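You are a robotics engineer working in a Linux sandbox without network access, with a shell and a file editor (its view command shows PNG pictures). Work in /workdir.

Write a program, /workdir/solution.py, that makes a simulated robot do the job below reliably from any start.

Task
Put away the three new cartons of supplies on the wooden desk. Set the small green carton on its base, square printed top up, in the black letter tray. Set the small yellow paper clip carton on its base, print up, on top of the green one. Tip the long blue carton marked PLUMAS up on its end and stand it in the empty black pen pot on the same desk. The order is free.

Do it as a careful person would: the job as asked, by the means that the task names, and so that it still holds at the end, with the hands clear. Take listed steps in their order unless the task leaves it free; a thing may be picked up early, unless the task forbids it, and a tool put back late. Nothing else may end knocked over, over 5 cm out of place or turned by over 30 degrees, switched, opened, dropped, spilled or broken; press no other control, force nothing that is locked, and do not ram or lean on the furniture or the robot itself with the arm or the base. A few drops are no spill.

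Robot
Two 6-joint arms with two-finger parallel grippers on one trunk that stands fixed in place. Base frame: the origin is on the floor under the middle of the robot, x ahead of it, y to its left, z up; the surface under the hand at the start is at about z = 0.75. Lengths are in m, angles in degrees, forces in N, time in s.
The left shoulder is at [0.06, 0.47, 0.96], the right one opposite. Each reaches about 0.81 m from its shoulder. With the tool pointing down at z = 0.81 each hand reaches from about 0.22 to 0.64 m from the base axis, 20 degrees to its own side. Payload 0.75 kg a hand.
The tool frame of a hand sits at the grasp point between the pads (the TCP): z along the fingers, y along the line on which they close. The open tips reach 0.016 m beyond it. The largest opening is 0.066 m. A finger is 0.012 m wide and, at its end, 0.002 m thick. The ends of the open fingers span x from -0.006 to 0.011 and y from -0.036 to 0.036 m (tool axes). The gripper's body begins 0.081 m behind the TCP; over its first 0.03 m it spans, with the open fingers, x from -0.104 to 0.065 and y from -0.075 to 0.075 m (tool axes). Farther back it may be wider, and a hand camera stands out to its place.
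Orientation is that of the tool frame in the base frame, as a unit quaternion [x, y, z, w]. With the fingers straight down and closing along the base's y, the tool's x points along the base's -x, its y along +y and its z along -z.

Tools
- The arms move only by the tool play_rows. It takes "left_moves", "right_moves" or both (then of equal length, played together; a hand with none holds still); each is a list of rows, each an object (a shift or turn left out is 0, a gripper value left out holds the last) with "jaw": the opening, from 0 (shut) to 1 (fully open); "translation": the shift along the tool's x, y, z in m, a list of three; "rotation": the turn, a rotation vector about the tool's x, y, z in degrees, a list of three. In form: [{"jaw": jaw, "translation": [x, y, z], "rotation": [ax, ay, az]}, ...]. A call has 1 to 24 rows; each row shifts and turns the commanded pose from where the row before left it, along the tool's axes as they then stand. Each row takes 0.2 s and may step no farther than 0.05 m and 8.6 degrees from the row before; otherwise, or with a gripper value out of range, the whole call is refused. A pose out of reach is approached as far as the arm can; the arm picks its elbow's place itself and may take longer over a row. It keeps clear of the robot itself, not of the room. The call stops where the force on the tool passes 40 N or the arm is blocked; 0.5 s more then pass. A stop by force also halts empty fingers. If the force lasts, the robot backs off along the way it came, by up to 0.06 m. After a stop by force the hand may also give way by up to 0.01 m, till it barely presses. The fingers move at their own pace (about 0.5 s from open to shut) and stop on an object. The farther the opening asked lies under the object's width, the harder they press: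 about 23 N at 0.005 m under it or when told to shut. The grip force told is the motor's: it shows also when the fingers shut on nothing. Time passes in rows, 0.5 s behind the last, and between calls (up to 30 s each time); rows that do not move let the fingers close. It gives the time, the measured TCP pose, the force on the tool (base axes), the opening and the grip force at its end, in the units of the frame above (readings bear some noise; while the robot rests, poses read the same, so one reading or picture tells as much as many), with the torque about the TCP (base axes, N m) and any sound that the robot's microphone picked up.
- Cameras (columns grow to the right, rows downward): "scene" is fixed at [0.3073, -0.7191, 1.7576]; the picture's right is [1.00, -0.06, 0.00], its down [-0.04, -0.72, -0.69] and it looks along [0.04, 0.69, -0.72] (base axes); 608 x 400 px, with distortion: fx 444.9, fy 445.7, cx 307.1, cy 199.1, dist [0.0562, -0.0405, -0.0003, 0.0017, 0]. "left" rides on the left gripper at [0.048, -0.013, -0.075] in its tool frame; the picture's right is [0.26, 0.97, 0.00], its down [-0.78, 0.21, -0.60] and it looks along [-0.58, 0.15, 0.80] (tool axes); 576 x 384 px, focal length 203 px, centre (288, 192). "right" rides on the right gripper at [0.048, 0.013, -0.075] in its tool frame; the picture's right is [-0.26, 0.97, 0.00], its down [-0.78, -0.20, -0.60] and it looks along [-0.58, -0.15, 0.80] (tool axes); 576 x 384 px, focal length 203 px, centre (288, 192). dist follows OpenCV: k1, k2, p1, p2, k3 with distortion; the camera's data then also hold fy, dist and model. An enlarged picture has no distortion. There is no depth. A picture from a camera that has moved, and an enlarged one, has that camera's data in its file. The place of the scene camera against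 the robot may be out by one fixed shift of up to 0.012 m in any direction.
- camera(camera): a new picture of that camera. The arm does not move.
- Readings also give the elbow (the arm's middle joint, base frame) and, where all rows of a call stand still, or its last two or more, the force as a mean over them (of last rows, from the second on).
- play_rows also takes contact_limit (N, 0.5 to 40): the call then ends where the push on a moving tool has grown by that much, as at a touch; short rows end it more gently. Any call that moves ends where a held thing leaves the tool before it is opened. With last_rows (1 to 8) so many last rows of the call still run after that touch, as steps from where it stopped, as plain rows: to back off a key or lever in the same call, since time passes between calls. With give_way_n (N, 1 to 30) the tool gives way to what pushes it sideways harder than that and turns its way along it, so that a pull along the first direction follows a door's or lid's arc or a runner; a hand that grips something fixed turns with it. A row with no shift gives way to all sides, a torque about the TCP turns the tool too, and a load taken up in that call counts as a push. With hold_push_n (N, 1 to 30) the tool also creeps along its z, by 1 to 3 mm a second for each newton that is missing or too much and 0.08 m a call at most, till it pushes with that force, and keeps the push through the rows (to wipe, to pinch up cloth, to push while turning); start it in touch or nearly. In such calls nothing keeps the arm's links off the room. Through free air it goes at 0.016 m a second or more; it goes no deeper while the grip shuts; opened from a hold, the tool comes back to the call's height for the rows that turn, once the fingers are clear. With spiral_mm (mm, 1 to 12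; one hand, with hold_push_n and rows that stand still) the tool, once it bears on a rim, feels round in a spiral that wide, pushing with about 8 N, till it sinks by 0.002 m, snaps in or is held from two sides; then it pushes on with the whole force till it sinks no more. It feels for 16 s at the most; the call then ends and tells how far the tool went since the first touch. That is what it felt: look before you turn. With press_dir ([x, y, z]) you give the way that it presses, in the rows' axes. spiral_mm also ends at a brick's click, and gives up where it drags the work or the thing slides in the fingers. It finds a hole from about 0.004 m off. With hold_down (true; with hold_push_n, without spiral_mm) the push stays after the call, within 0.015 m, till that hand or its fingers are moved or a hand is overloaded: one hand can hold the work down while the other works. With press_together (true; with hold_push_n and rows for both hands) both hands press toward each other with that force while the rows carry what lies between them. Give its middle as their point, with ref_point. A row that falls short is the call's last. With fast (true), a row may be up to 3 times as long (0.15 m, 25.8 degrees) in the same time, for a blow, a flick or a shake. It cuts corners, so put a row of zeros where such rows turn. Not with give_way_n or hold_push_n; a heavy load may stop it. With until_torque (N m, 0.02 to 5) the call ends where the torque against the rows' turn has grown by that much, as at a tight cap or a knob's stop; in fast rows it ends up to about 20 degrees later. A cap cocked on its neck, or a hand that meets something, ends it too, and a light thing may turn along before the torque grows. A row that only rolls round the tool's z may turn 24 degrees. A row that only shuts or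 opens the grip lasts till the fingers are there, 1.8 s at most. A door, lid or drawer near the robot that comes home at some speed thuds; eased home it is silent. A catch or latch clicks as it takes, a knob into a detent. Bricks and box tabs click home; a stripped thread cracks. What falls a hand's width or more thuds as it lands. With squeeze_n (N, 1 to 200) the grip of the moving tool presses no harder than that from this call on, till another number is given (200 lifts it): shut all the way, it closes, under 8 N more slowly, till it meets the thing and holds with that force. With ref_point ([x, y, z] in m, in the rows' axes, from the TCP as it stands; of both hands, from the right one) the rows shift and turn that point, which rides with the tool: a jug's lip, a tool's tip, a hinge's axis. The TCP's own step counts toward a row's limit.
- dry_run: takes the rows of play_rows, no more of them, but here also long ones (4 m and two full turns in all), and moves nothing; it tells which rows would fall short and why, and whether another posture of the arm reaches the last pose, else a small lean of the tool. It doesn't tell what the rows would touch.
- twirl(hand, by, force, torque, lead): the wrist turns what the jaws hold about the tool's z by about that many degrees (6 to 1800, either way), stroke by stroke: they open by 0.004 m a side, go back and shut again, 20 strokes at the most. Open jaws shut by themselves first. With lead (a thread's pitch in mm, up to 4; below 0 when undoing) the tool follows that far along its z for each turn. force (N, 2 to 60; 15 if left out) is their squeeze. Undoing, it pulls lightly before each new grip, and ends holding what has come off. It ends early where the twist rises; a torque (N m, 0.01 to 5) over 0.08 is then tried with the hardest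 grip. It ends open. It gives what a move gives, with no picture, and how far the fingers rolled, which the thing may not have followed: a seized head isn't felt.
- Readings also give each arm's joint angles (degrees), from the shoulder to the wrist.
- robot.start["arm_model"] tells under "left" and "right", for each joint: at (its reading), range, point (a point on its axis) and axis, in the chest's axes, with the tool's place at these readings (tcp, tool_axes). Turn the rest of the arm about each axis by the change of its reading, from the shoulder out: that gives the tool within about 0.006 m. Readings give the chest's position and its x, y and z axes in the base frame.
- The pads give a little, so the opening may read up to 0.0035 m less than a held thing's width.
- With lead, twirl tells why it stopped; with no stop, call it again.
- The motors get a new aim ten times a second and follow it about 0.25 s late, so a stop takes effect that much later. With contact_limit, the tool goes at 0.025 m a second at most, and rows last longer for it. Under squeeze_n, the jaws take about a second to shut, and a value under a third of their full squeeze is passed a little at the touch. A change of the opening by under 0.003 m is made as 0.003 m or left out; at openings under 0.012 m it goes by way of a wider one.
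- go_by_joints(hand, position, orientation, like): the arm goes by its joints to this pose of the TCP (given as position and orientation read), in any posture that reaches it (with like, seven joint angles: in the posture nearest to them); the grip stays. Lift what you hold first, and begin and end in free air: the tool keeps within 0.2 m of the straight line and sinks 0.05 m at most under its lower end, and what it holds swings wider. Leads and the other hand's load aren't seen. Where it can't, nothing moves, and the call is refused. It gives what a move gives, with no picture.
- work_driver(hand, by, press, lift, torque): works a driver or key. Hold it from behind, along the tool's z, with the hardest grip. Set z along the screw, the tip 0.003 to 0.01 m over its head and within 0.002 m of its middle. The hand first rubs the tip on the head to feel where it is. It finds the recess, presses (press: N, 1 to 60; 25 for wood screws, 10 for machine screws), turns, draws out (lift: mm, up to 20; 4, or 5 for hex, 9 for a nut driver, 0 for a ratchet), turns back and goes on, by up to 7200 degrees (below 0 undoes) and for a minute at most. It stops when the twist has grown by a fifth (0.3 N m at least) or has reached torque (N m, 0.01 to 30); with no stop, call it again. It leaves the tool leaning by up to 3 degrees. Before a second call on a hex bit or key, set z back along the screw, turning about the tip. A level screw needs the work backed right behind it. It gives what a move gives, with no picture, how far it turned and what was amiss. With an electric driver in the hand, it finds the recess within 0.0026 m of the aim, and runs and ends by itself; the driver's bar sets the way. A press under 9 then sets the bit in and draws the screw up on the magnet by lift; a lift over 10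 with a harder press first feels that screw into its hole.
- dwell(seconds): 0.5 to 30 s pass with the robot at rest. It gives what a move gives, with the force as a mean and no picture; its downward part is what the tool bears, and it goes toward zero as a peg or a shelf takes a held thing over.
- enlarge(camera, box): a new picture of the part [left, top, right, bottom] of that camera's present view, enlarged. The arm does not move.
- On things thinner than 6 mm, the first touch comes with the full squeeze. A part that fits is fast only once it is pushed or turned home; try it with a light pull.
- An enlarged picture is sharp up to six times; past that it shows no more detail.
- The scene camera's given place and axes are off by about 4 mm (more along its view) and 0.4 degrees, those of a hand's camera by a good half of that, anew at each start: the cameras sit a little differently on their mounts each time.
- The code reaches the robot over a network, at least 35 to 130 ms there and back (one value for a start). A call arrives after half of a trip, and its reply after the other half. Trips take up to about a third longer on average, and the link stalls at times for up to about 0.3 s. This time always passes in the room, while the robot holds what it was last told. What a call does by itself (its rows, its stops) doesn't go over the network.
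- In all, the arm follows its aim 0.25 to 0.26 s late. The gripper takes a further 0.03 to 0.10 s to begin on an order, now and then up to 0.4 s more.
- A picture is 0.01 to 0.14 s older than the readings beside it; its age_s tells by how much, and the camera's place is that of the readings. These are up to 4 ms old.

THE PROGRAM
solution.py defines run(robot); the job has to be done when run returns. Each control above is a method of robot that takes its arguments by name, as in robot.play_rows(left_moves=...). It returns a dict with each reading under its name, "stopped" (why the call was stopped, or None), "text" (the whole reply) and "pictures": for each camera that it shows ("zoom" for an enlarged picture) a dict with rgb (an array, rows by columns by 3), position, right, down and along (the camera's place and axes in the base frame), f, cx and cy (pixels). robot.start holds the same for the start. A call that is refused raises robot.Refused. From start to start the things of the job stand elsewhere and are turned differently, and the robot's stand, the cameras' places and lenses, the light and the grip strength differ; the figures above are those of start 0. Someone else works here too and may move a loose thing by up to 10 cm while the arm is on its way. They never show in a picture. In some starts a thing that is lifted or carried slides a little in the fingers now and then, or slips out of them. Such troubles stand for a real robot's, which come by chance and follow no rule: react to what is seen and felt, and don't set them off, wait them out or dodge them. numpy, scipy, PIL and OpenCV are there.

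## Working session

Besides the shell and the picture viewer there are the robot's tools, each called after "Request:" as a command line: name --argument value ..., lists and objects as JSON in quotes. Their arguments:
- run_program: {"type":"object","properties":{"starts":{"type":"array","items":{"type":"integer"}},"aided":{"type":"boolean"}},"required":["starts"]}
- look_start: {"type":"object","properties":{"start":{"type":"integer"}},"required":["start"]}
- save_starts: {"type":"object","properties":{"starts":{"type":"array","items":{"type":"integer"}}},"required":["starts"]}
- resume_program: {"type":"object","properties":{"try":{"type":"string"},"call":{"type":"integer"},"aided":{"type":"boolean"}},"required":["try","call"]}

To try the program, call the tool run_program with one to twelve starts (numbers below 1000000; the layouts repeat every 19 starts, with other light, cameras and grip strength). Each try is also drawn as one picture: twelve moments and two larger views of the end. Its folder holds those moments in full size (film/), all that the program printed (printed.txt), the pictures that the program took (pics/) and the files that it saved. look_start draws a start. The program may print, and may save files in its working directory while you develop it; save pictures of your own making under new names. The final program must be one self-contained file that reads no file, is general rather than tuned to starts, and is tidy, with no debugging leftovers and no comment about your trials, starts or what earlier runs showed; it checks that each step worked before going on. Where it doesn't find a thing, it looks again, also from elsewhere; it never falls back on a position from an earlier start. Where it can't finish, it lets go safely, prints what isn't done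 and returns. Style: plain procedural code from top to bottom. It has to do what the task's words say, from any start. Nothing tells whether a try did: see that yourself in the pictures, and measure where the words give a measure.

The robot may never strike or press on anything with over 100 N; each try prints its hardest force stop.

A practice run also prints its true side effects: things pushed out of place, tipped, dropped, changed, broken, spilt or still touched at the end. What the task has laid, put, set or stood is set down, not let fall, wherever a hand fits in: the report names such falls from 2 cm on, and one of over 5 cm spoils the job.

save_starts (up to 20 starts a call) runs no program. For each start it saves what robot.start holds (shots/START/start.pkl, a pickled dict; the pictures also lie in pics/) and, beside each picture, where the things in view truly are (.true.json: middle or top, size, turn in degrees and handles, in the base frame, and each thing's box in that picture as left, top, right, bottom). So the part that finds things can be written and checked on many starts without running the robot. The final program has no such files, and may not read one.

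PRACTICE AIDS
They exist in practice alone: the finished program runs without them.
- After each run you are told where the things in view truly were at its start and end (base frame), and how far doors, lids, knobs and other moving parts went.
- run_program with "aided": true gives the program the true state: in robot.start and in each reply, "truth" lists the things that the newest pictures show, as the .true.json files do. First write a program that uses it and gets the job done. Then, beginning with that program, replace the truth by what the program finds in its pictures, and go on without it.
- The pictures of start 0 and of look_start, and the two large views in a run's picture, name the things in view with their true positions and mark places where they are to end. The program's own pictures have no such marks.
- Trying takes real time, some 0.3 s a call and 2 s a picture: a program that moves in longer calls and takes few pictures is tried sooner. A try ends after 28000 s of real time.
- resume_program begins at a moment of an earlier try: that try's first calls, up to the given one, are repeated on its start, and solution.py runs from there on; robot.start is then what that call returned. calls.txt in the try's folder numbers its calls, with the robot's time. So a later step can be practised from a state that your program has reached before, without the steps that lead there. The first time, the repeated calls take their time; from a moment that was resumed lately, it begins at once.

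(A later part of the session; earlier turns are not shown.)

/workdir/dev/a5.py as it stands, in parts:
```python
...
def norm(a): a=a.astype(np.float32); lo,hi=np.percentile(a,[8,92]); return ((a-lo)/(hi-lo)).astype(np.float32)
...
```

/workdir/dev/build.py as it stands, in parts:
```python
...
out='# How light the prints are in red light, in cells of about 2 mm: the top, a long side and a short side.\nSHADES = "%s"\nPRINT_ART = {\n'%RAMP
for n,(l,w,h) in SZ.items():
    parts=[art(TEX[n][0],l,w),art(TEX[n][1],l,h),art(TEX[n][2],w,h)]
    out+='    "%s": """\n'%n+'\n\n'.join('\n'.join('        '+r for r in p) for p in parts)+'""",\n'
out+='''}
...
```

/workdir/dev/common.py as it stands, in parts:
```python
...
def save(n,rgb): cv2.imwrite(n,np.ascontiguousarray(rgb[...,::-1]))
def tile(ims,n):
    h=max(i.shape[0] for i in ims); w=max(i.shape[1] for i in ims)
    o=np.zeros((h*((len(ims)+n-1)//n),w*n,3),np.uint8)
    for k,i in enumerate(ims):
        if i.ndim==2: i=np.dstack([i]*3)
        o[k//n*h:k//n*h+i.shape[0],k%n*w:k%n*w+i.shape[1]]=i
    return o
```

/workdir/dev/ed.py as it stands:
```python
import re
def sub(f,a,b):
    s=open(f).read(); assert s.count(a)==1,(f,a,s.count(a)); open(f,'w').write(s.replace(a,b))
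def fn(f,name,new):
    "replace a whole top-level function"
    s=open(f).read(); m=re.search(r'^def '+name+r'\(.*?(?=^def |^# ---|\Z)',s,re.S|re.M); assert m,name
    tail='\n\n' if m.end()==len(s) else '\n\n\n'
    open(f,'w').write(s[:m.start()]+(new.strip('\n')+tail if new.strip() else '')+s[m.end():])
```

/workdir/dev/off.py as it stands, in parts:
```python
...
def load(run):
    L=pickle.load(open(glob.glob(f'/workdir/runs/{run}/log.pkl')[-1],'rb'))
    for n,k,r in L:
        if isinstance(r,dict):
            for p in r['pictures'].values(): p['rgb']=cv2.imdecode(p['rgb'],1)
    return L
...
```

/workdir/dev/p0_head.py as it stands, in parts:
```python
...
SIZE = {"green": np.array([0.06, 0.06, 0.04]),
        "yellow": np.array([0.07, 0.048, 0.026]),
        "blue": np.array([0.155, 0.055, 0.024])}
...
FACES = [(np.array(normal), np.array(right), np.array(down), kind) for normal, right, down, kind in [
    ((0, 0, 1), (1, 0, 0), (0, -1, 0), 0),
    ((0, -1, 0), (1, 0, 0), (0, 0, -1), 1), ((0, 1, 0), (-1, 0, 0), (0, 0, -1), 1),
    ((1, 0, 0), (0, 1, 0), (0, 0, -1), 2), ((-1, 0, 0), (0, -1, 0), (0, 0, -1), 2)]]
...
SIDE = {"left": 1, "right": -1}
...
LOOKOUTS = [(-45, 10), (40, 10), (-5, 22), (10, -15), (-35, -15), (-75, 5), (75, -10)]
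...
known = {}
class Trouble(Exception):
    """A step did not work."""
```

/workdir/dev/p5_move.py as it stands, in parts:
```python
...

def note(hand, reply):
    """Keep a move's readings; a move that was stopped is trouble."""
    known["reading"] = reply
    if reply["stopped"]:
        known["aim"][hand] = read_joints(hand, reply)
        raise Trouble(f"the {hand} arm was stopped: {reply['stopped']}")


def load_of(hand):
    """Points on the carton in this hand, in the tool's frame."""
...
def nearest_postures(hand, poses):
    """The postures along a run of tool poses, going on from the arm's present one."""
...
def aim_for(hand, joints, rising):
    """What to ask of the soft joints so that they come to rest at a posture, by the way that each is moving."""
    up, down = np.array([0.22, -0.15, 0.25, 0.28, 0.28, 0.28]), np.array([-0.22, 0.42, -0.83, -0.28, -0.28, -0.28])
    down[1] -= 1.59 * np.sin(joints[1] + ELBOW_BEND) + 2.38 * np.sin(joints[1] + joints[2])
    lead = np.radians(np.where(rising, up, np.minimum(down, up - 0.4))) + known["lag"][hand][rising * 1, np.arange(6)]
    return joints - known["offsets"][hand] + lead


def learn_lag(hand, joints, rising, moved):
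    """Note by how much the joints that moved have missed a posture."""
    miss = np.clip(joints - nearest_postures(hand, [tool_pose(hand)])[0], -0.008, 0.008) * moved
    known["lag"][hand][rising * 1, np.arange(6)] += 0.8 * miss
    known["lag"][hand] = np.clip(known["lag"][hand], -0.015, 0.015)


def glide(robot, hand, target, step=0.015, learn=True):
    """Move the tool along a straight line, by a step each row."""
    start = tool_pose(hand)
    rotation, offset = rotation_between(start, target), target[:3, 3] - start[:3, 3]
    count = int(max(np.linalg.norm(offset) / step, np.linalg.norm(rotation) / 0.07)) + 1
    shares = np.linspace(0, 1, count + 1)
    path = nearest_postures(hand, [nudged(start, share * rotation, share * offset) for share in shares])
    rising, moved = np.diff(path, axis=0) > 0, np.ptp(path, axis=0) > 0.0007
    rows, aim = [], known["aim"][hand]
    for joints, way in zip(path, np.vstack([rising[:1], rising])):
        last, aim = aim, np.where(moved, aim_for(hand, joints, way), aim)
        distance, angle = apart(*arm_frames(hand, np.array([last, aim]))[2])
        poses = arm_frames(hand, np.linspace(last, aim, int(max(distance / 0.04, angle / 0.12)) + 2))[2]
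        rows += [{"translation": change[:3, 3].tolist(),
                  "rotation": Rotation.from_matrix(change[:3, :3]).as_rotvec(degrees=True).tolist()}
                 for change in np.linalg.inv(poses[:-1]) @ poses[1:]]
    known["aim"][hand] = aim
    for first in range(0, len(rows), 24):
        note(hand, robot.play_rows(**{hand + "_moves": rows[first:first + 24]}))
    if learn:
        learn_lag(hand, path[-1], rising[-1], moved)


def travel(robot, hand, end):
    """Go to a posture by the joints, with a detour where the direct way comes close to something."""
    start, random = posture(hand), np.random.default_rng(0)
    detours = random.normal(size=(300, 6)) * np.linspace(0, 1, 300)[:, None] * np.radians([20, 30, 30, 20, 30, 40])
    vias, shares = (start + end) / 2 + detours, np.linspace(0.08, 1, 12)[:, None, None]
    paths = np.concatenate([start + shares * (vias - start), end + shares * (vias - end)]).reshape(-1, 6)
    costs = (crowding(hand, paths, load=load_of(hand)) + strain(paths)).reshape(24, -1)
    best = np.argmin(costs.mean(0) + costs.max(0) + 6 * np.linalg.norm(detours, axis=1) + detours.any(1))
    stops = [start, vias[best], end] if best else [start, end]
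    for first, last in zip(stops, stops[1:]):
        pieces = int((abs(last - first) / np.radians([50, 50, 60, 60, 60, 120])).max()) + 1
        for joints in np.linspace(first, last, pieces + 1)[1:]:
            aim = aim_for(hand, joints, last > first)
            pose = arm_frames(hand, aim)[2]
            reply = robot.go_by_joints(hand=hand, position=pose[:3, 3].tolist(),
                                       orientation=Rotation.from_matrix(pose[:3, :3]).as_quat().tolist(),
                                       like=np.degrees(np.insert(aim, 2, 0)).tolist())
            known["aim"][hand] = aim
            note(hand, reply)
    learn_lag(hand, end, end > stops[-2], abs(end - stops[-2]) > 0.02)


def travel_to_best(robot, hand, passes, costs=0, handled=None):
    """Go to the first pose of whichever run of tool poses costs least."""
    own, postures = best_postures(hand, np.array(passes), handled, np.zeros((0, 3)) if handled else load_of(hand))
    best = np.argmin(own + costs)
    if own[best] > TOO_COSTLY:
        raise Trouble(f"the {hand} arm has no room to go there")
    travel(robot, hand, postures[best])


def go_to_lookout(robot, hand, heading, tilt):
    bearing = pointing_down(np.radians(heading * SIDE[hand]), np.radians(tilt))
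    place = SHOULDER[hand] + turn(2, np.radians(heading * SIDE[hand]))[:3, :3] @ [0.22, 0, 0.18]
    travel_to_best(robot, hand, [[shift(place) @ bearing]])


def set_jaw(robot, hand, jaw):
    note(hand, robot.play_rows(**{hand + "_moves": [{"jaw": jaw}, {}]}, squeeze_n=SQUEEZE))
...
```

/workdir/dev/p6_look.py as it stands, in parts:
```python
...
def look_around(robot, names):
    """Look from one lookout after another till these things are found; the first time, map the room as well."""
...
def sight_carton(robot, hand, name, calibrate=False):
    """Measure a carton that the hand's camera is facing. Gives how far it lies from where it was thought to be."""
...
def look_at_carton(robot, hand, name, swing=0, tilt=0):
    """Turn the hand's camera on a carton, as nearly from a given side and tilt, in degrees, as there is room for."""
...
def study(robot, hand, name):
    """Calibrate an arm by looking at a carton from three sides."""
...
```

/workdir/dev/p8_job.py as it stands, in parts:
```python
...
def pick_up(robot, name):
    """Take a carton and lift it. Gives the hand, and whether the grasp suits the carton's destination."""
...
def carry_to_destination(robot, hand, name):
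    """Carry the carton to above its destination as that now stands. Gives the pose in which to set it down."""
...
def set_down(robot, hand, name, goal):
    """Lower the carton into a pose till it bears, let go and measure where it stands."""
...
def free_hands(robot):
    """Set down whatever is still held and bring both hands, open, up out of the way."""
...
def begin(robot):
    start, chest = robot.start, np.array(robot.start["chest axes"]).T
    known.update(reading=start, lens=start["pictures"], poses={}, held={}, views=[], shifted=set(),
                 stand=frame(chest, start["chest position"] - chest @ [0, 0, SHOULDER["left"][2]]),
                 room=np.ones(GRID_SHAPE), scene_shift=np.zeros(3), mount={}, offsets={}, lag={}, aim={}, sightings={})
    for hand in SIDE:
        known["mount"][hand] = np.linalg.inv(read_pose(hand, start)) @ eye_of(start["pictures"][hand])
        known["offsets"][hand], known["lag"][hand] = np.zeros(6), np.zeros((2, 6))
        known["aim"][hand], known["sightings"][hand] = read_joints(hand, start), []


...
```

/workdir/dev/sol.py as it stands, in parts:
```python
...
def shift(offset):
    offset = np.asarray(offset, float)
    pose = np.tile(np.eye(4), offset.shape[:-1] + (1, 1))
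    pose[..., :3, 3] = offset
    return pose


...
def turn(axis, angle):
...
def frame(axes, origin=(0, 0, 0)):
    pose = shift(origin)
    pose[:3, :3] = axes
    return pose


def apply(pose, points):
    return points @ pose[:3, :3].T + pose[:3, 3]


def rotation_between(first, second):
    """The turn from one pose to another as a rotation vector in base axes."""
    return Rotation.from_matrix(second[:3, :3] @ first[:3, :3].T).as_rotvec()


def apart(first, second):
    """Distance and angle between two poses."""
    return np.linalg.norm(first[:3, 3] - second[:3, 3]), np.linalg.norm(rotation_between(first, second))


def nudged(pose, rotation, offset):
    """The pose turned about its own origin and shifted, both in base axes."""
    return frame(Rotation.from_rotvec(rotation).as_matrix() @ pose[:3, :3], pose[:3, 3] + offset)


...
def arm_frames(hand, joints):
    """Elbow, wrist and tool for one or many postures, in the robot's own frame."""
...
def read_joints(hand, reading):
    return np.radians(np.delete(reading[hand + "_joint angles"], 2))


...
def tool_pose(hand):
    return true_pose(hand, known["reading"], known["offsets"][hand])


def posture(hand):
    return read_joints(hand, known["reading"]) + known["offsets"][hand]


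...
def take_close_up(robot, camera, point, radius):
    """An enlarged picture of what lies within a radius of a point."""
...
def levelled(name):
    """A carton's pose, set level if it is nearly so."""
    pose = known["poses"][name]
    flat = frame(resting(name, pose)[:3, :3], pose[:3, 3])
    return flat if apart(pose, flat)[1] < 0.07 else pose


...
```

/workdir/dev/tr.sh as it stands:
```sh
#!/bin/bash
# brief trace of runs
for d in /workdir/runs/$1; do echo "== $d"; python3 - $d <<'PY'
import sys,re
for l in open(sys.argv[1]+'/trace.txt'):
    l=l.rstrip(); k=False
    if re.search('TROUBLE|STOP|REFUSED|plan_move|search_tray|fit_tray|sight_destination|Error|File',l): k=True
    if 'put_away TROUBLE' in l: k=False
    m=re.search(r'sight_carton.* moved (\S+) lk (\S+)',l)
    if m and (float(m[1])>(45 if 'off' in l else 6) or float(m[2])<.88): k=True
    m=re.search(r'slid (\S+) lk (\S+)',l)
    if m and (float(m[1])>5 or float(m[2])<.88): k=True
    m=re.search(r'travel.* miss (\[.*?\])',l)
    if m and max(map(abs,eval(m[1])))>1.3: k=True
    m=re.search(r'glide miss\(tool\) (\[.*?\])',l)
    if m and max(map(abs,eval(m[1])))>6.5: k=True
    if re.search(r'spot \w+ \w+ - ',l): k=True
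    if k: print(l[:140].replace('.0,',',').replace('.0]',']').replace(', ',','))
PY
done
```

View /workdir/m.png

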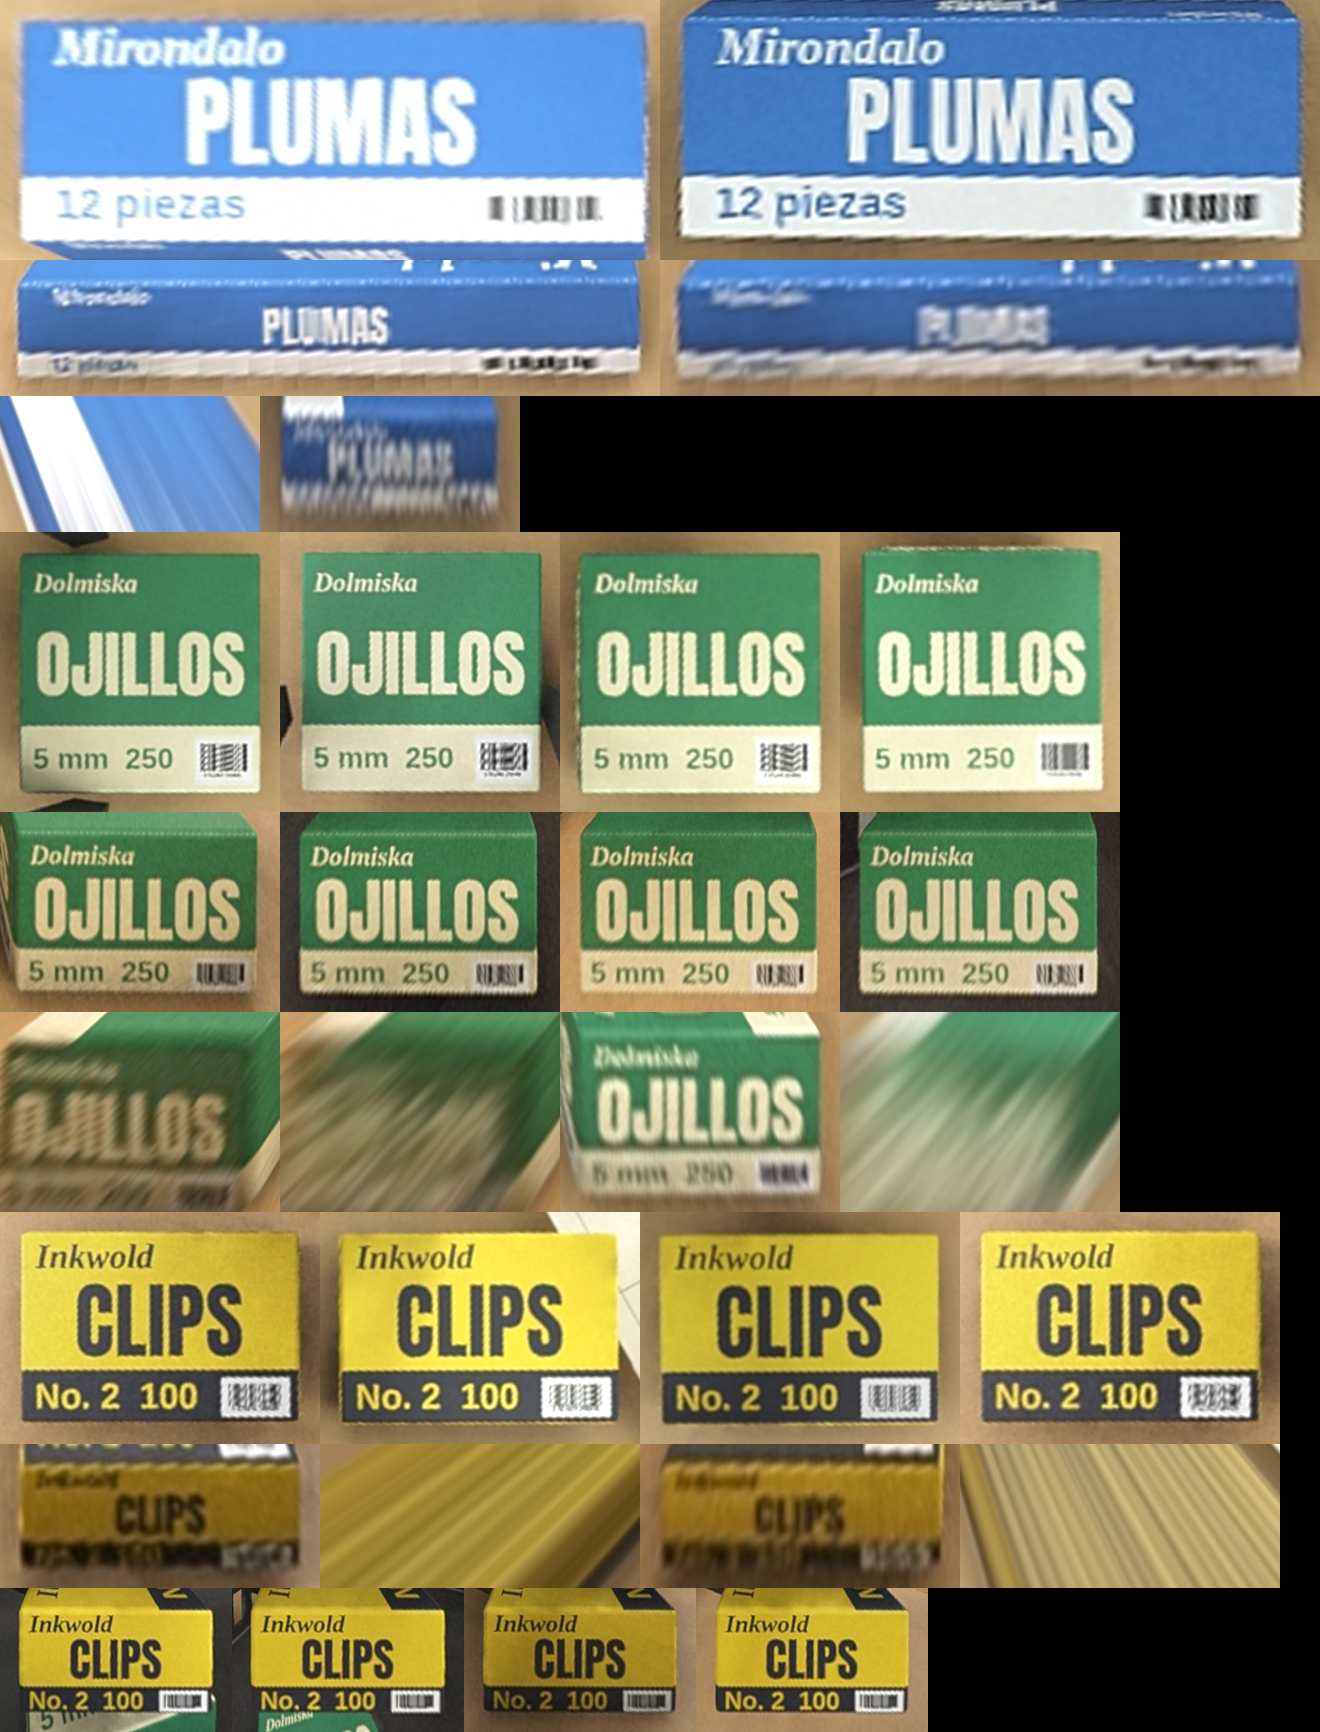

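```bash
cd /workdir/dev; python3 - <<'EOF'
from ed import *
fn('p5_move.py','note','''
def note(hand, reply):
    """Keep a move's readings; a move that was stopped is trouble."""
    known["reading"] = reply
    if reply["stopped"]:
        known["aim"][hand] = read_joints(hand, reply)
        known["aim_unsure"].add(hand)
        raise Trouble(f"the {hand} arm was stopped: {reply['stopped']}")
''')
fn('p5_move.py','learn_lag','''
def follow(robot, hand, path, learn=True):
    """Play rows that take the arm through some postures, and learn by how much each joint misses the last."""
    rising, moved = np.diff(path, axis=0) > 0, np.ptp(path, axis=0) > 0.0007
    rows, aim = [], known["aim"][hand]
    for joints, way in zip(path, np.vstack([rising[:1], rising])):
        last, aim = aim, np.where(moved, aim_for(hand, joints, way), aim)
        distance, angle = apart(*arm_frames(hand, np.array([last, aim]))[2])
        poses = arm_frames(hand, np.linspace(last, aim, int(max(distance / 0.047, angle / 0.14)) + 2))[2]
        rows += [{"translation": change[:3, 3].tolist(),
                  "rotation": Rotation.from_matrix(change[:3, :3]).as_rotvec(degrees=True).tolist()}
                 for change in np.linalg.inv(poses[:-1]) @ poses[1:]]
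    for first in range(0, len(rows), 24):
        note(hand, robot.play_rows(**{hand + "_moves": rows[first:first + 24]}))
    known["aim"][hand] = aim
    if learn:
        miss = np.clip(path[-1] - nearest_postures(hand, [tool_pose(hand)])[0], -0.008, 0.008)
        known["lag"][hand][rising[-1] * 1, np.arange(6)] += 0.7 * miss * moved
        known["lag"][hand] = np.clip(known["lag"][hand], -0.015, 0.015)
''')
fn('p5_move.py','glide','''
def glide(robot, hand, target, step=0.015, learn=True):
    """Move the tool along a straight line, by a step each row."""
    start = tool_pose(hand)
    rotation, offset = rotation_between(start, target), target[:3, 3] - start[:3, 3]
    count = int(max(np.linalg.norm(offset) / step, np.linalg.norm(rotation) / 0.06)) + 1
    poses = [nudged(start, share * rotation, share * offset) for share in eased(count)]
    follow(robot, hand, nearest_postures(hand, poses), learn)


def jump(robot, hand, joints):
    """Let the robot find its own way to a posture. After that its aim is known for sure."""
    aim = aim_for(hand, joints, joints > posture(hand))
    pose = arm_frames(hand, aim)[2]
    note(hand, robot.go_by_joints(hand=hand, position=pose[:3, 3].tolist(),
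                                  orientation=Rotation.from_matrix(pose[:3, :3]).as_quat().tolist(),
                                  like=np.degrees(np.insert(aim, 2, 0)).tolist()))
    known["aim"][hand] = aim
    known["aim_unsure"].discard(hand)


def swing(robot, hand, start, end):
    """Turn all joints evenly from one posture to another."""
    poses = arm_frames(hand, np.linspace(start, end, 9))[2]
    rows = 8 * np.max([np.divide(apart(*pair), [0.032, 0.1]) for pair in zip(poses, poses[1:])])
    rows = max(rows, abs(end - start).max() / 0.1)
    stops = np.linspace(start, end, int(rows / 19) + 2)
    for first, last in zip(stops, stops[1:]):
        follow(robot, hand, first + eased(int(rows / (len(stops) - 1)) + 3)[:, None] * (last - first))
        if abs(posture(hand) - last).max() > 0.15:
            jump(robot, hand, last)
''')
sub('p5_move.py','def glide(','''def eased(count):
    """Shares of a way from 0 to 1 that start and end slowly."""
    shares = np.linspace(0, 1, count + 1)
    return shares - np.sin(2 * np.pi * shares) / 12 - np.sin(4 * np.pi * shares) / 60


def glide(''')
s=open('p5_move.py').read(); a=s.index('    for first, last in zip(stops, stops[1:]):\n        pieces'); b=s.index('def travel_to_best')
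s=s[:a]+'''    for first, last in zip(stops, stops[1:]):
        swing(robot, hand, first, last)


'''+s[b:]; open('p5_move.py','w').write(s)
sub('p5_move.py','''    travel_to_best(robot, hand, [[shift(place) @ bearing]])
''','''    travel_to_best(robot, hand, [[shift(place) @ bearing]])
    if hand in known["aim_unsure"]:
        jump(robot, hand, posture(hand))
''')
sub('p8_job.py','shifted=set(),','shifted=set(), aim_unsure=set(SIDE),')
s=open('p6_look.py').read().replace('swing','side'); open('p6_look.py','w').write(s)
EOF
cat > probe5.py <<'EOF'


def run(robot):
    global SQUEEZE
    begin(robot); look_around(robot, [*SIZE, "tray", "pot"]); out=[]
    for name,hand,sq in (("green","right",200),("yellow","right",18),("blue","left",200)):
        other="left" if hand=="right" else "right"
        if not known["sightings"][hand]: study(robot,hand,name)
        else: look_at_carton(robot,hand,name); sight_carton(robot,hand,name)
        P=levelled(name)
        for kind in (0,1,2):
            if name=="green" and kind==2: continue
            c=[]
            for f in FACES:
                if f[3]!=kind: continue
                for el in (0.6,0.9):
                    d=-P[:3,:3]@f[0]-[0,0,el]; d/=np.linalg.norm(d); r=P[:3,:3]@f[1]
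                    for roll in np.radians(np.arange(0,360,20)):
                        c.append([frame(np.c_[r,np.cross(d,r),d],apply(P,f[0]*SIZE[name]/2)-d*.2)@turn(2,roll)@turn(0,-0.4)@np.linalg.inv(known["mount"][hand])])
            travel_to_best(robot,hand,c); out.append((name,kind,P,take_close_up(robot,hand,P[:3,3],SIZE[name][0]*.6+.015)))
        SQUEEZE=sq
        pick_up(robot,name); print(name,known["reading"][hand+"_grip_force"],known["reading"][hand+"_width"])
        G=np.linalg.inv(known["held"][hand][1]); s=SIDE[hand]
        travel_to_best(robot,hand,[[shift([.33,.16*s,1.05])@turn(0,-s*np.pi/2)@turn(2,a)@G] for a in np.arange(0,6.2,.3)])
        Q=tool_pose(hand)@known["held"][hand][1]; d=Q[:3,2]; r=Q[:3,0]
        travel_to_best(robot,other,[[frame(np.c_[r,np.cross(d,r),d],Q[:3,3]-d*.24)@turn(2,roll)@turn(0,-0.4)@np.linalg.inv(known["mount"][other])] for roll in np.arange(0,6.2,.3)])
        out.append((name,3,Q,take_close_up(robot,other,Q[:3,3],SIZE[name][0]*.6+.04)))
        go_to_lookout(robot,other,*LOOKOUTS[2])
        _pickle.dump([(a,b,c,{k:v[k] for k in ('rgb','eye','f','cx','cy','open','camera')}) for a,b,c,v in out],open('faces.pkl','wb'))
        set_down(robot,hand,name,carry_to_destination(robot,hand,name)); free_hands(robot)
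EOF
python3 build.py probe5.py wrap.py
```

```text
(no output)
```

Request:
run_program --starts '[2]' --aided true

```text
start 2: the program ran to its end; ended at 332 s after 164 calls; force stops 0; side effects: none; picture: runs/009_start2/film.png
truly, at the start (base frame, m): eyelet box middle [0.383, -0.117, 0.77], turned 15.0 degrees; letter tray middle [0.695, -0.296, 0.782], turned 45.0 degrees; paper clip box middle [0.323, -0.283, 0.763], turned -47.0 degrees; pen box middle [0.421, 0.407, 0.762], turned 175.0 degrees; pen pot middle [0.741, 0.468, 0.799], turned 62.0 degrees; notepad middle [0.398, 0.172, 0.754], turned -9.0 degrees; desk phone zero key middle [0.611, 0.148, 0.788], slid to -0.0 (shut 0.0, open 0.002); desk phone nine key middle [0.627, 0.126, 0.794], slid to -0.0 (shut 0.0, open 0.002)
truly, at the end (base frame, m): eyelet box middle [0.659, -0.288, 0.774], turned -1.0 degrees; letter tray middle [0.695, -0.296, 0.783], turned 45.0 degrees; paper clip box middle [0.659, -0.286, 0.807], turned -1.0 degrees; pen box middle [0.74, 0.467, 0.831], turned 101.0 degrees; pen pot middle [0.741, 0.468, 0.799], turned 62.0 degrees
truly, parts that move: desk phone zero key slides from 0 (shut) to 2 (open) mm: -0 at the start, -0 to -0 on the way, -0 at the end; desk phone nine key slides from 0 (shut) to 2 (open) mm: -0 at the start, -0 to -0 on the way, -0 at the end; print computer print key slides from 0 (shut) to 3 (open) mm: -0 at the start, -0 to -0 on the way, -0 at the end
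green 26.5 0.0574
yellow 16.0 0.0473
blue 26.5 0.0528
```

```bash
cd /workdir/dev; ./tr.sh '009*'; grep -c go_by ../runs/009_start2/calls.txt; grep travel ../runs/009_start2/trace.txt | cut -c1-120 | head -12; python3 -c "
from off import *
F=pickle.load(open('../runs/009_start2/faces.pkl','rb'))
C.save('../m.png',C.tile([cv2.resize(f[3]['rgb'],(360,240),interpolation=cv2.INTER_AREA) for f in F],4))"
```

```text
== /workdir/runs/009_start2
[21 25s] search_tray [0.696,-0.272,0.75] err [1,24,-32] yaw 0.0
[34 61s] plan_move green cost 4.2 right z [0.41,0,-0.91] x [-0.91,0,-0.41]
[58 112s] fit_tray 0.80 moved 3 err [6,-10,-32] yaw 0.0
[70 132s] sight_carton right yellow moved 27.1 lk 0.96 tilt 0.1 z 0.7630 err [-1,-4,0] yaw -0.6
[79 158s] plan_move yellow cost 2.8 right z [0.41,0,-0.91] x [-0.91,0,-0.41]
[102 211s] sight_destination moved 2.9 err [-1,-7,-1] yaw -0.8
[127 259s] plan_move blue cost 3.9 left z [0.14,0,-0.99] x [0.99,0,0.14]
[149 307s] sight_destination moved 36.8 err [4,-9,-49] yaw -62.0
[162 324s] sight_carton left blue moved 4.6 lk 0.34 tilt 0.2 z 0.8341 err [5,-6,3] yaw -10.9
2
[1 4s] travel left [45.0, -31.0, 104.0, 0.0, 97.0, -0.0] miss [-0.3, -1.1, 0.1, 0.3, -0.0, -0.2] at [0.21, 0.32, 1.14] 
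[3 8s] travel right [45.0, -31.0, 104.0, 0.0, 97.0, -0.0] miss [-0.5, -1.1, 0.0, 0.1, -0.3, -0.2] at [0.21, -0.32, 1.14]
[12 14s] travel left [-40.0, -31.0, 104.0, -0.0, 97.0, 0.0] miss [-0.0, -0.2, -0.3, -0.3, 0.3, 0.3] at [0.23, 0.61, 1.14
[13 18s] travel right [-40.0, -31.0, 104.0, -0.0, 97.0, 0.0] miss [0.8, 0.1, 0.0, 0.0, 0.4, 0.6] at [0.23, -0.61, 1.14] 
[17 22s] travel left [5.0, -39.0, 110.0, 0.0, 86.0, -0.0] miss [0.4, 0.4, -0.0, 0.1, -0.0, 0.0] at [0.28, 0.45, 1.14] 
[18 25s] travel right [5.0, -39.0, 110.0, 0.0, 86.0, -0.0] miss [0.6, 0.0, -0.1, -0.1, 0.4, 0.5] at [0.28, -0.45, 1.14] 
[23 32s] travel right [50.0, 12.0, 109.0, 0.0, 40.0, -0.0] miss [-0.4, 0.4, 0.1, -0.4, -0.5, -0.4] at [0.35, -0.13, 0.9]
[25 36s] travel right [45.0, 25.0, 90.0, -4.0, 69.0, -46.0] miss [0.0, 0.3, -0.2, -0.1, -0.3, 0.1] at [0.38, -0.17, 0.88
[27 41s] travel right [50.0, 25.0, 90.0, 4.0, 69.0, 46.0] miss [-0.1, -0.1, 0.5, 0.3, 0.1, -0.7] at [0.33, -0.12, 0.88] 
[29 48s] travel right [43.0, 15.0, 101.0, 6.0, 51.0, 141.0] miss [-0.0, 0.2, -0.1, 0.2, -0.3, -0.1] at [0.37, -0.15, 0.9
[33 61s] travel right [21.0, 21.0, 107.0, 42.0, 56.0, -124.0] miss [0.0, 0.1, 0.0, 0.2, -0.2, -0.4] at [0.41, -0.22, 0.8
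[36 71s] travel right [56.0, 18.0, 111.0, -27.0, 36.0, 62.0] miss [-0.0, 0.4, -0.2, 0.3, 0.3, -0.4] at [0.35, -0.13, 0.8
```

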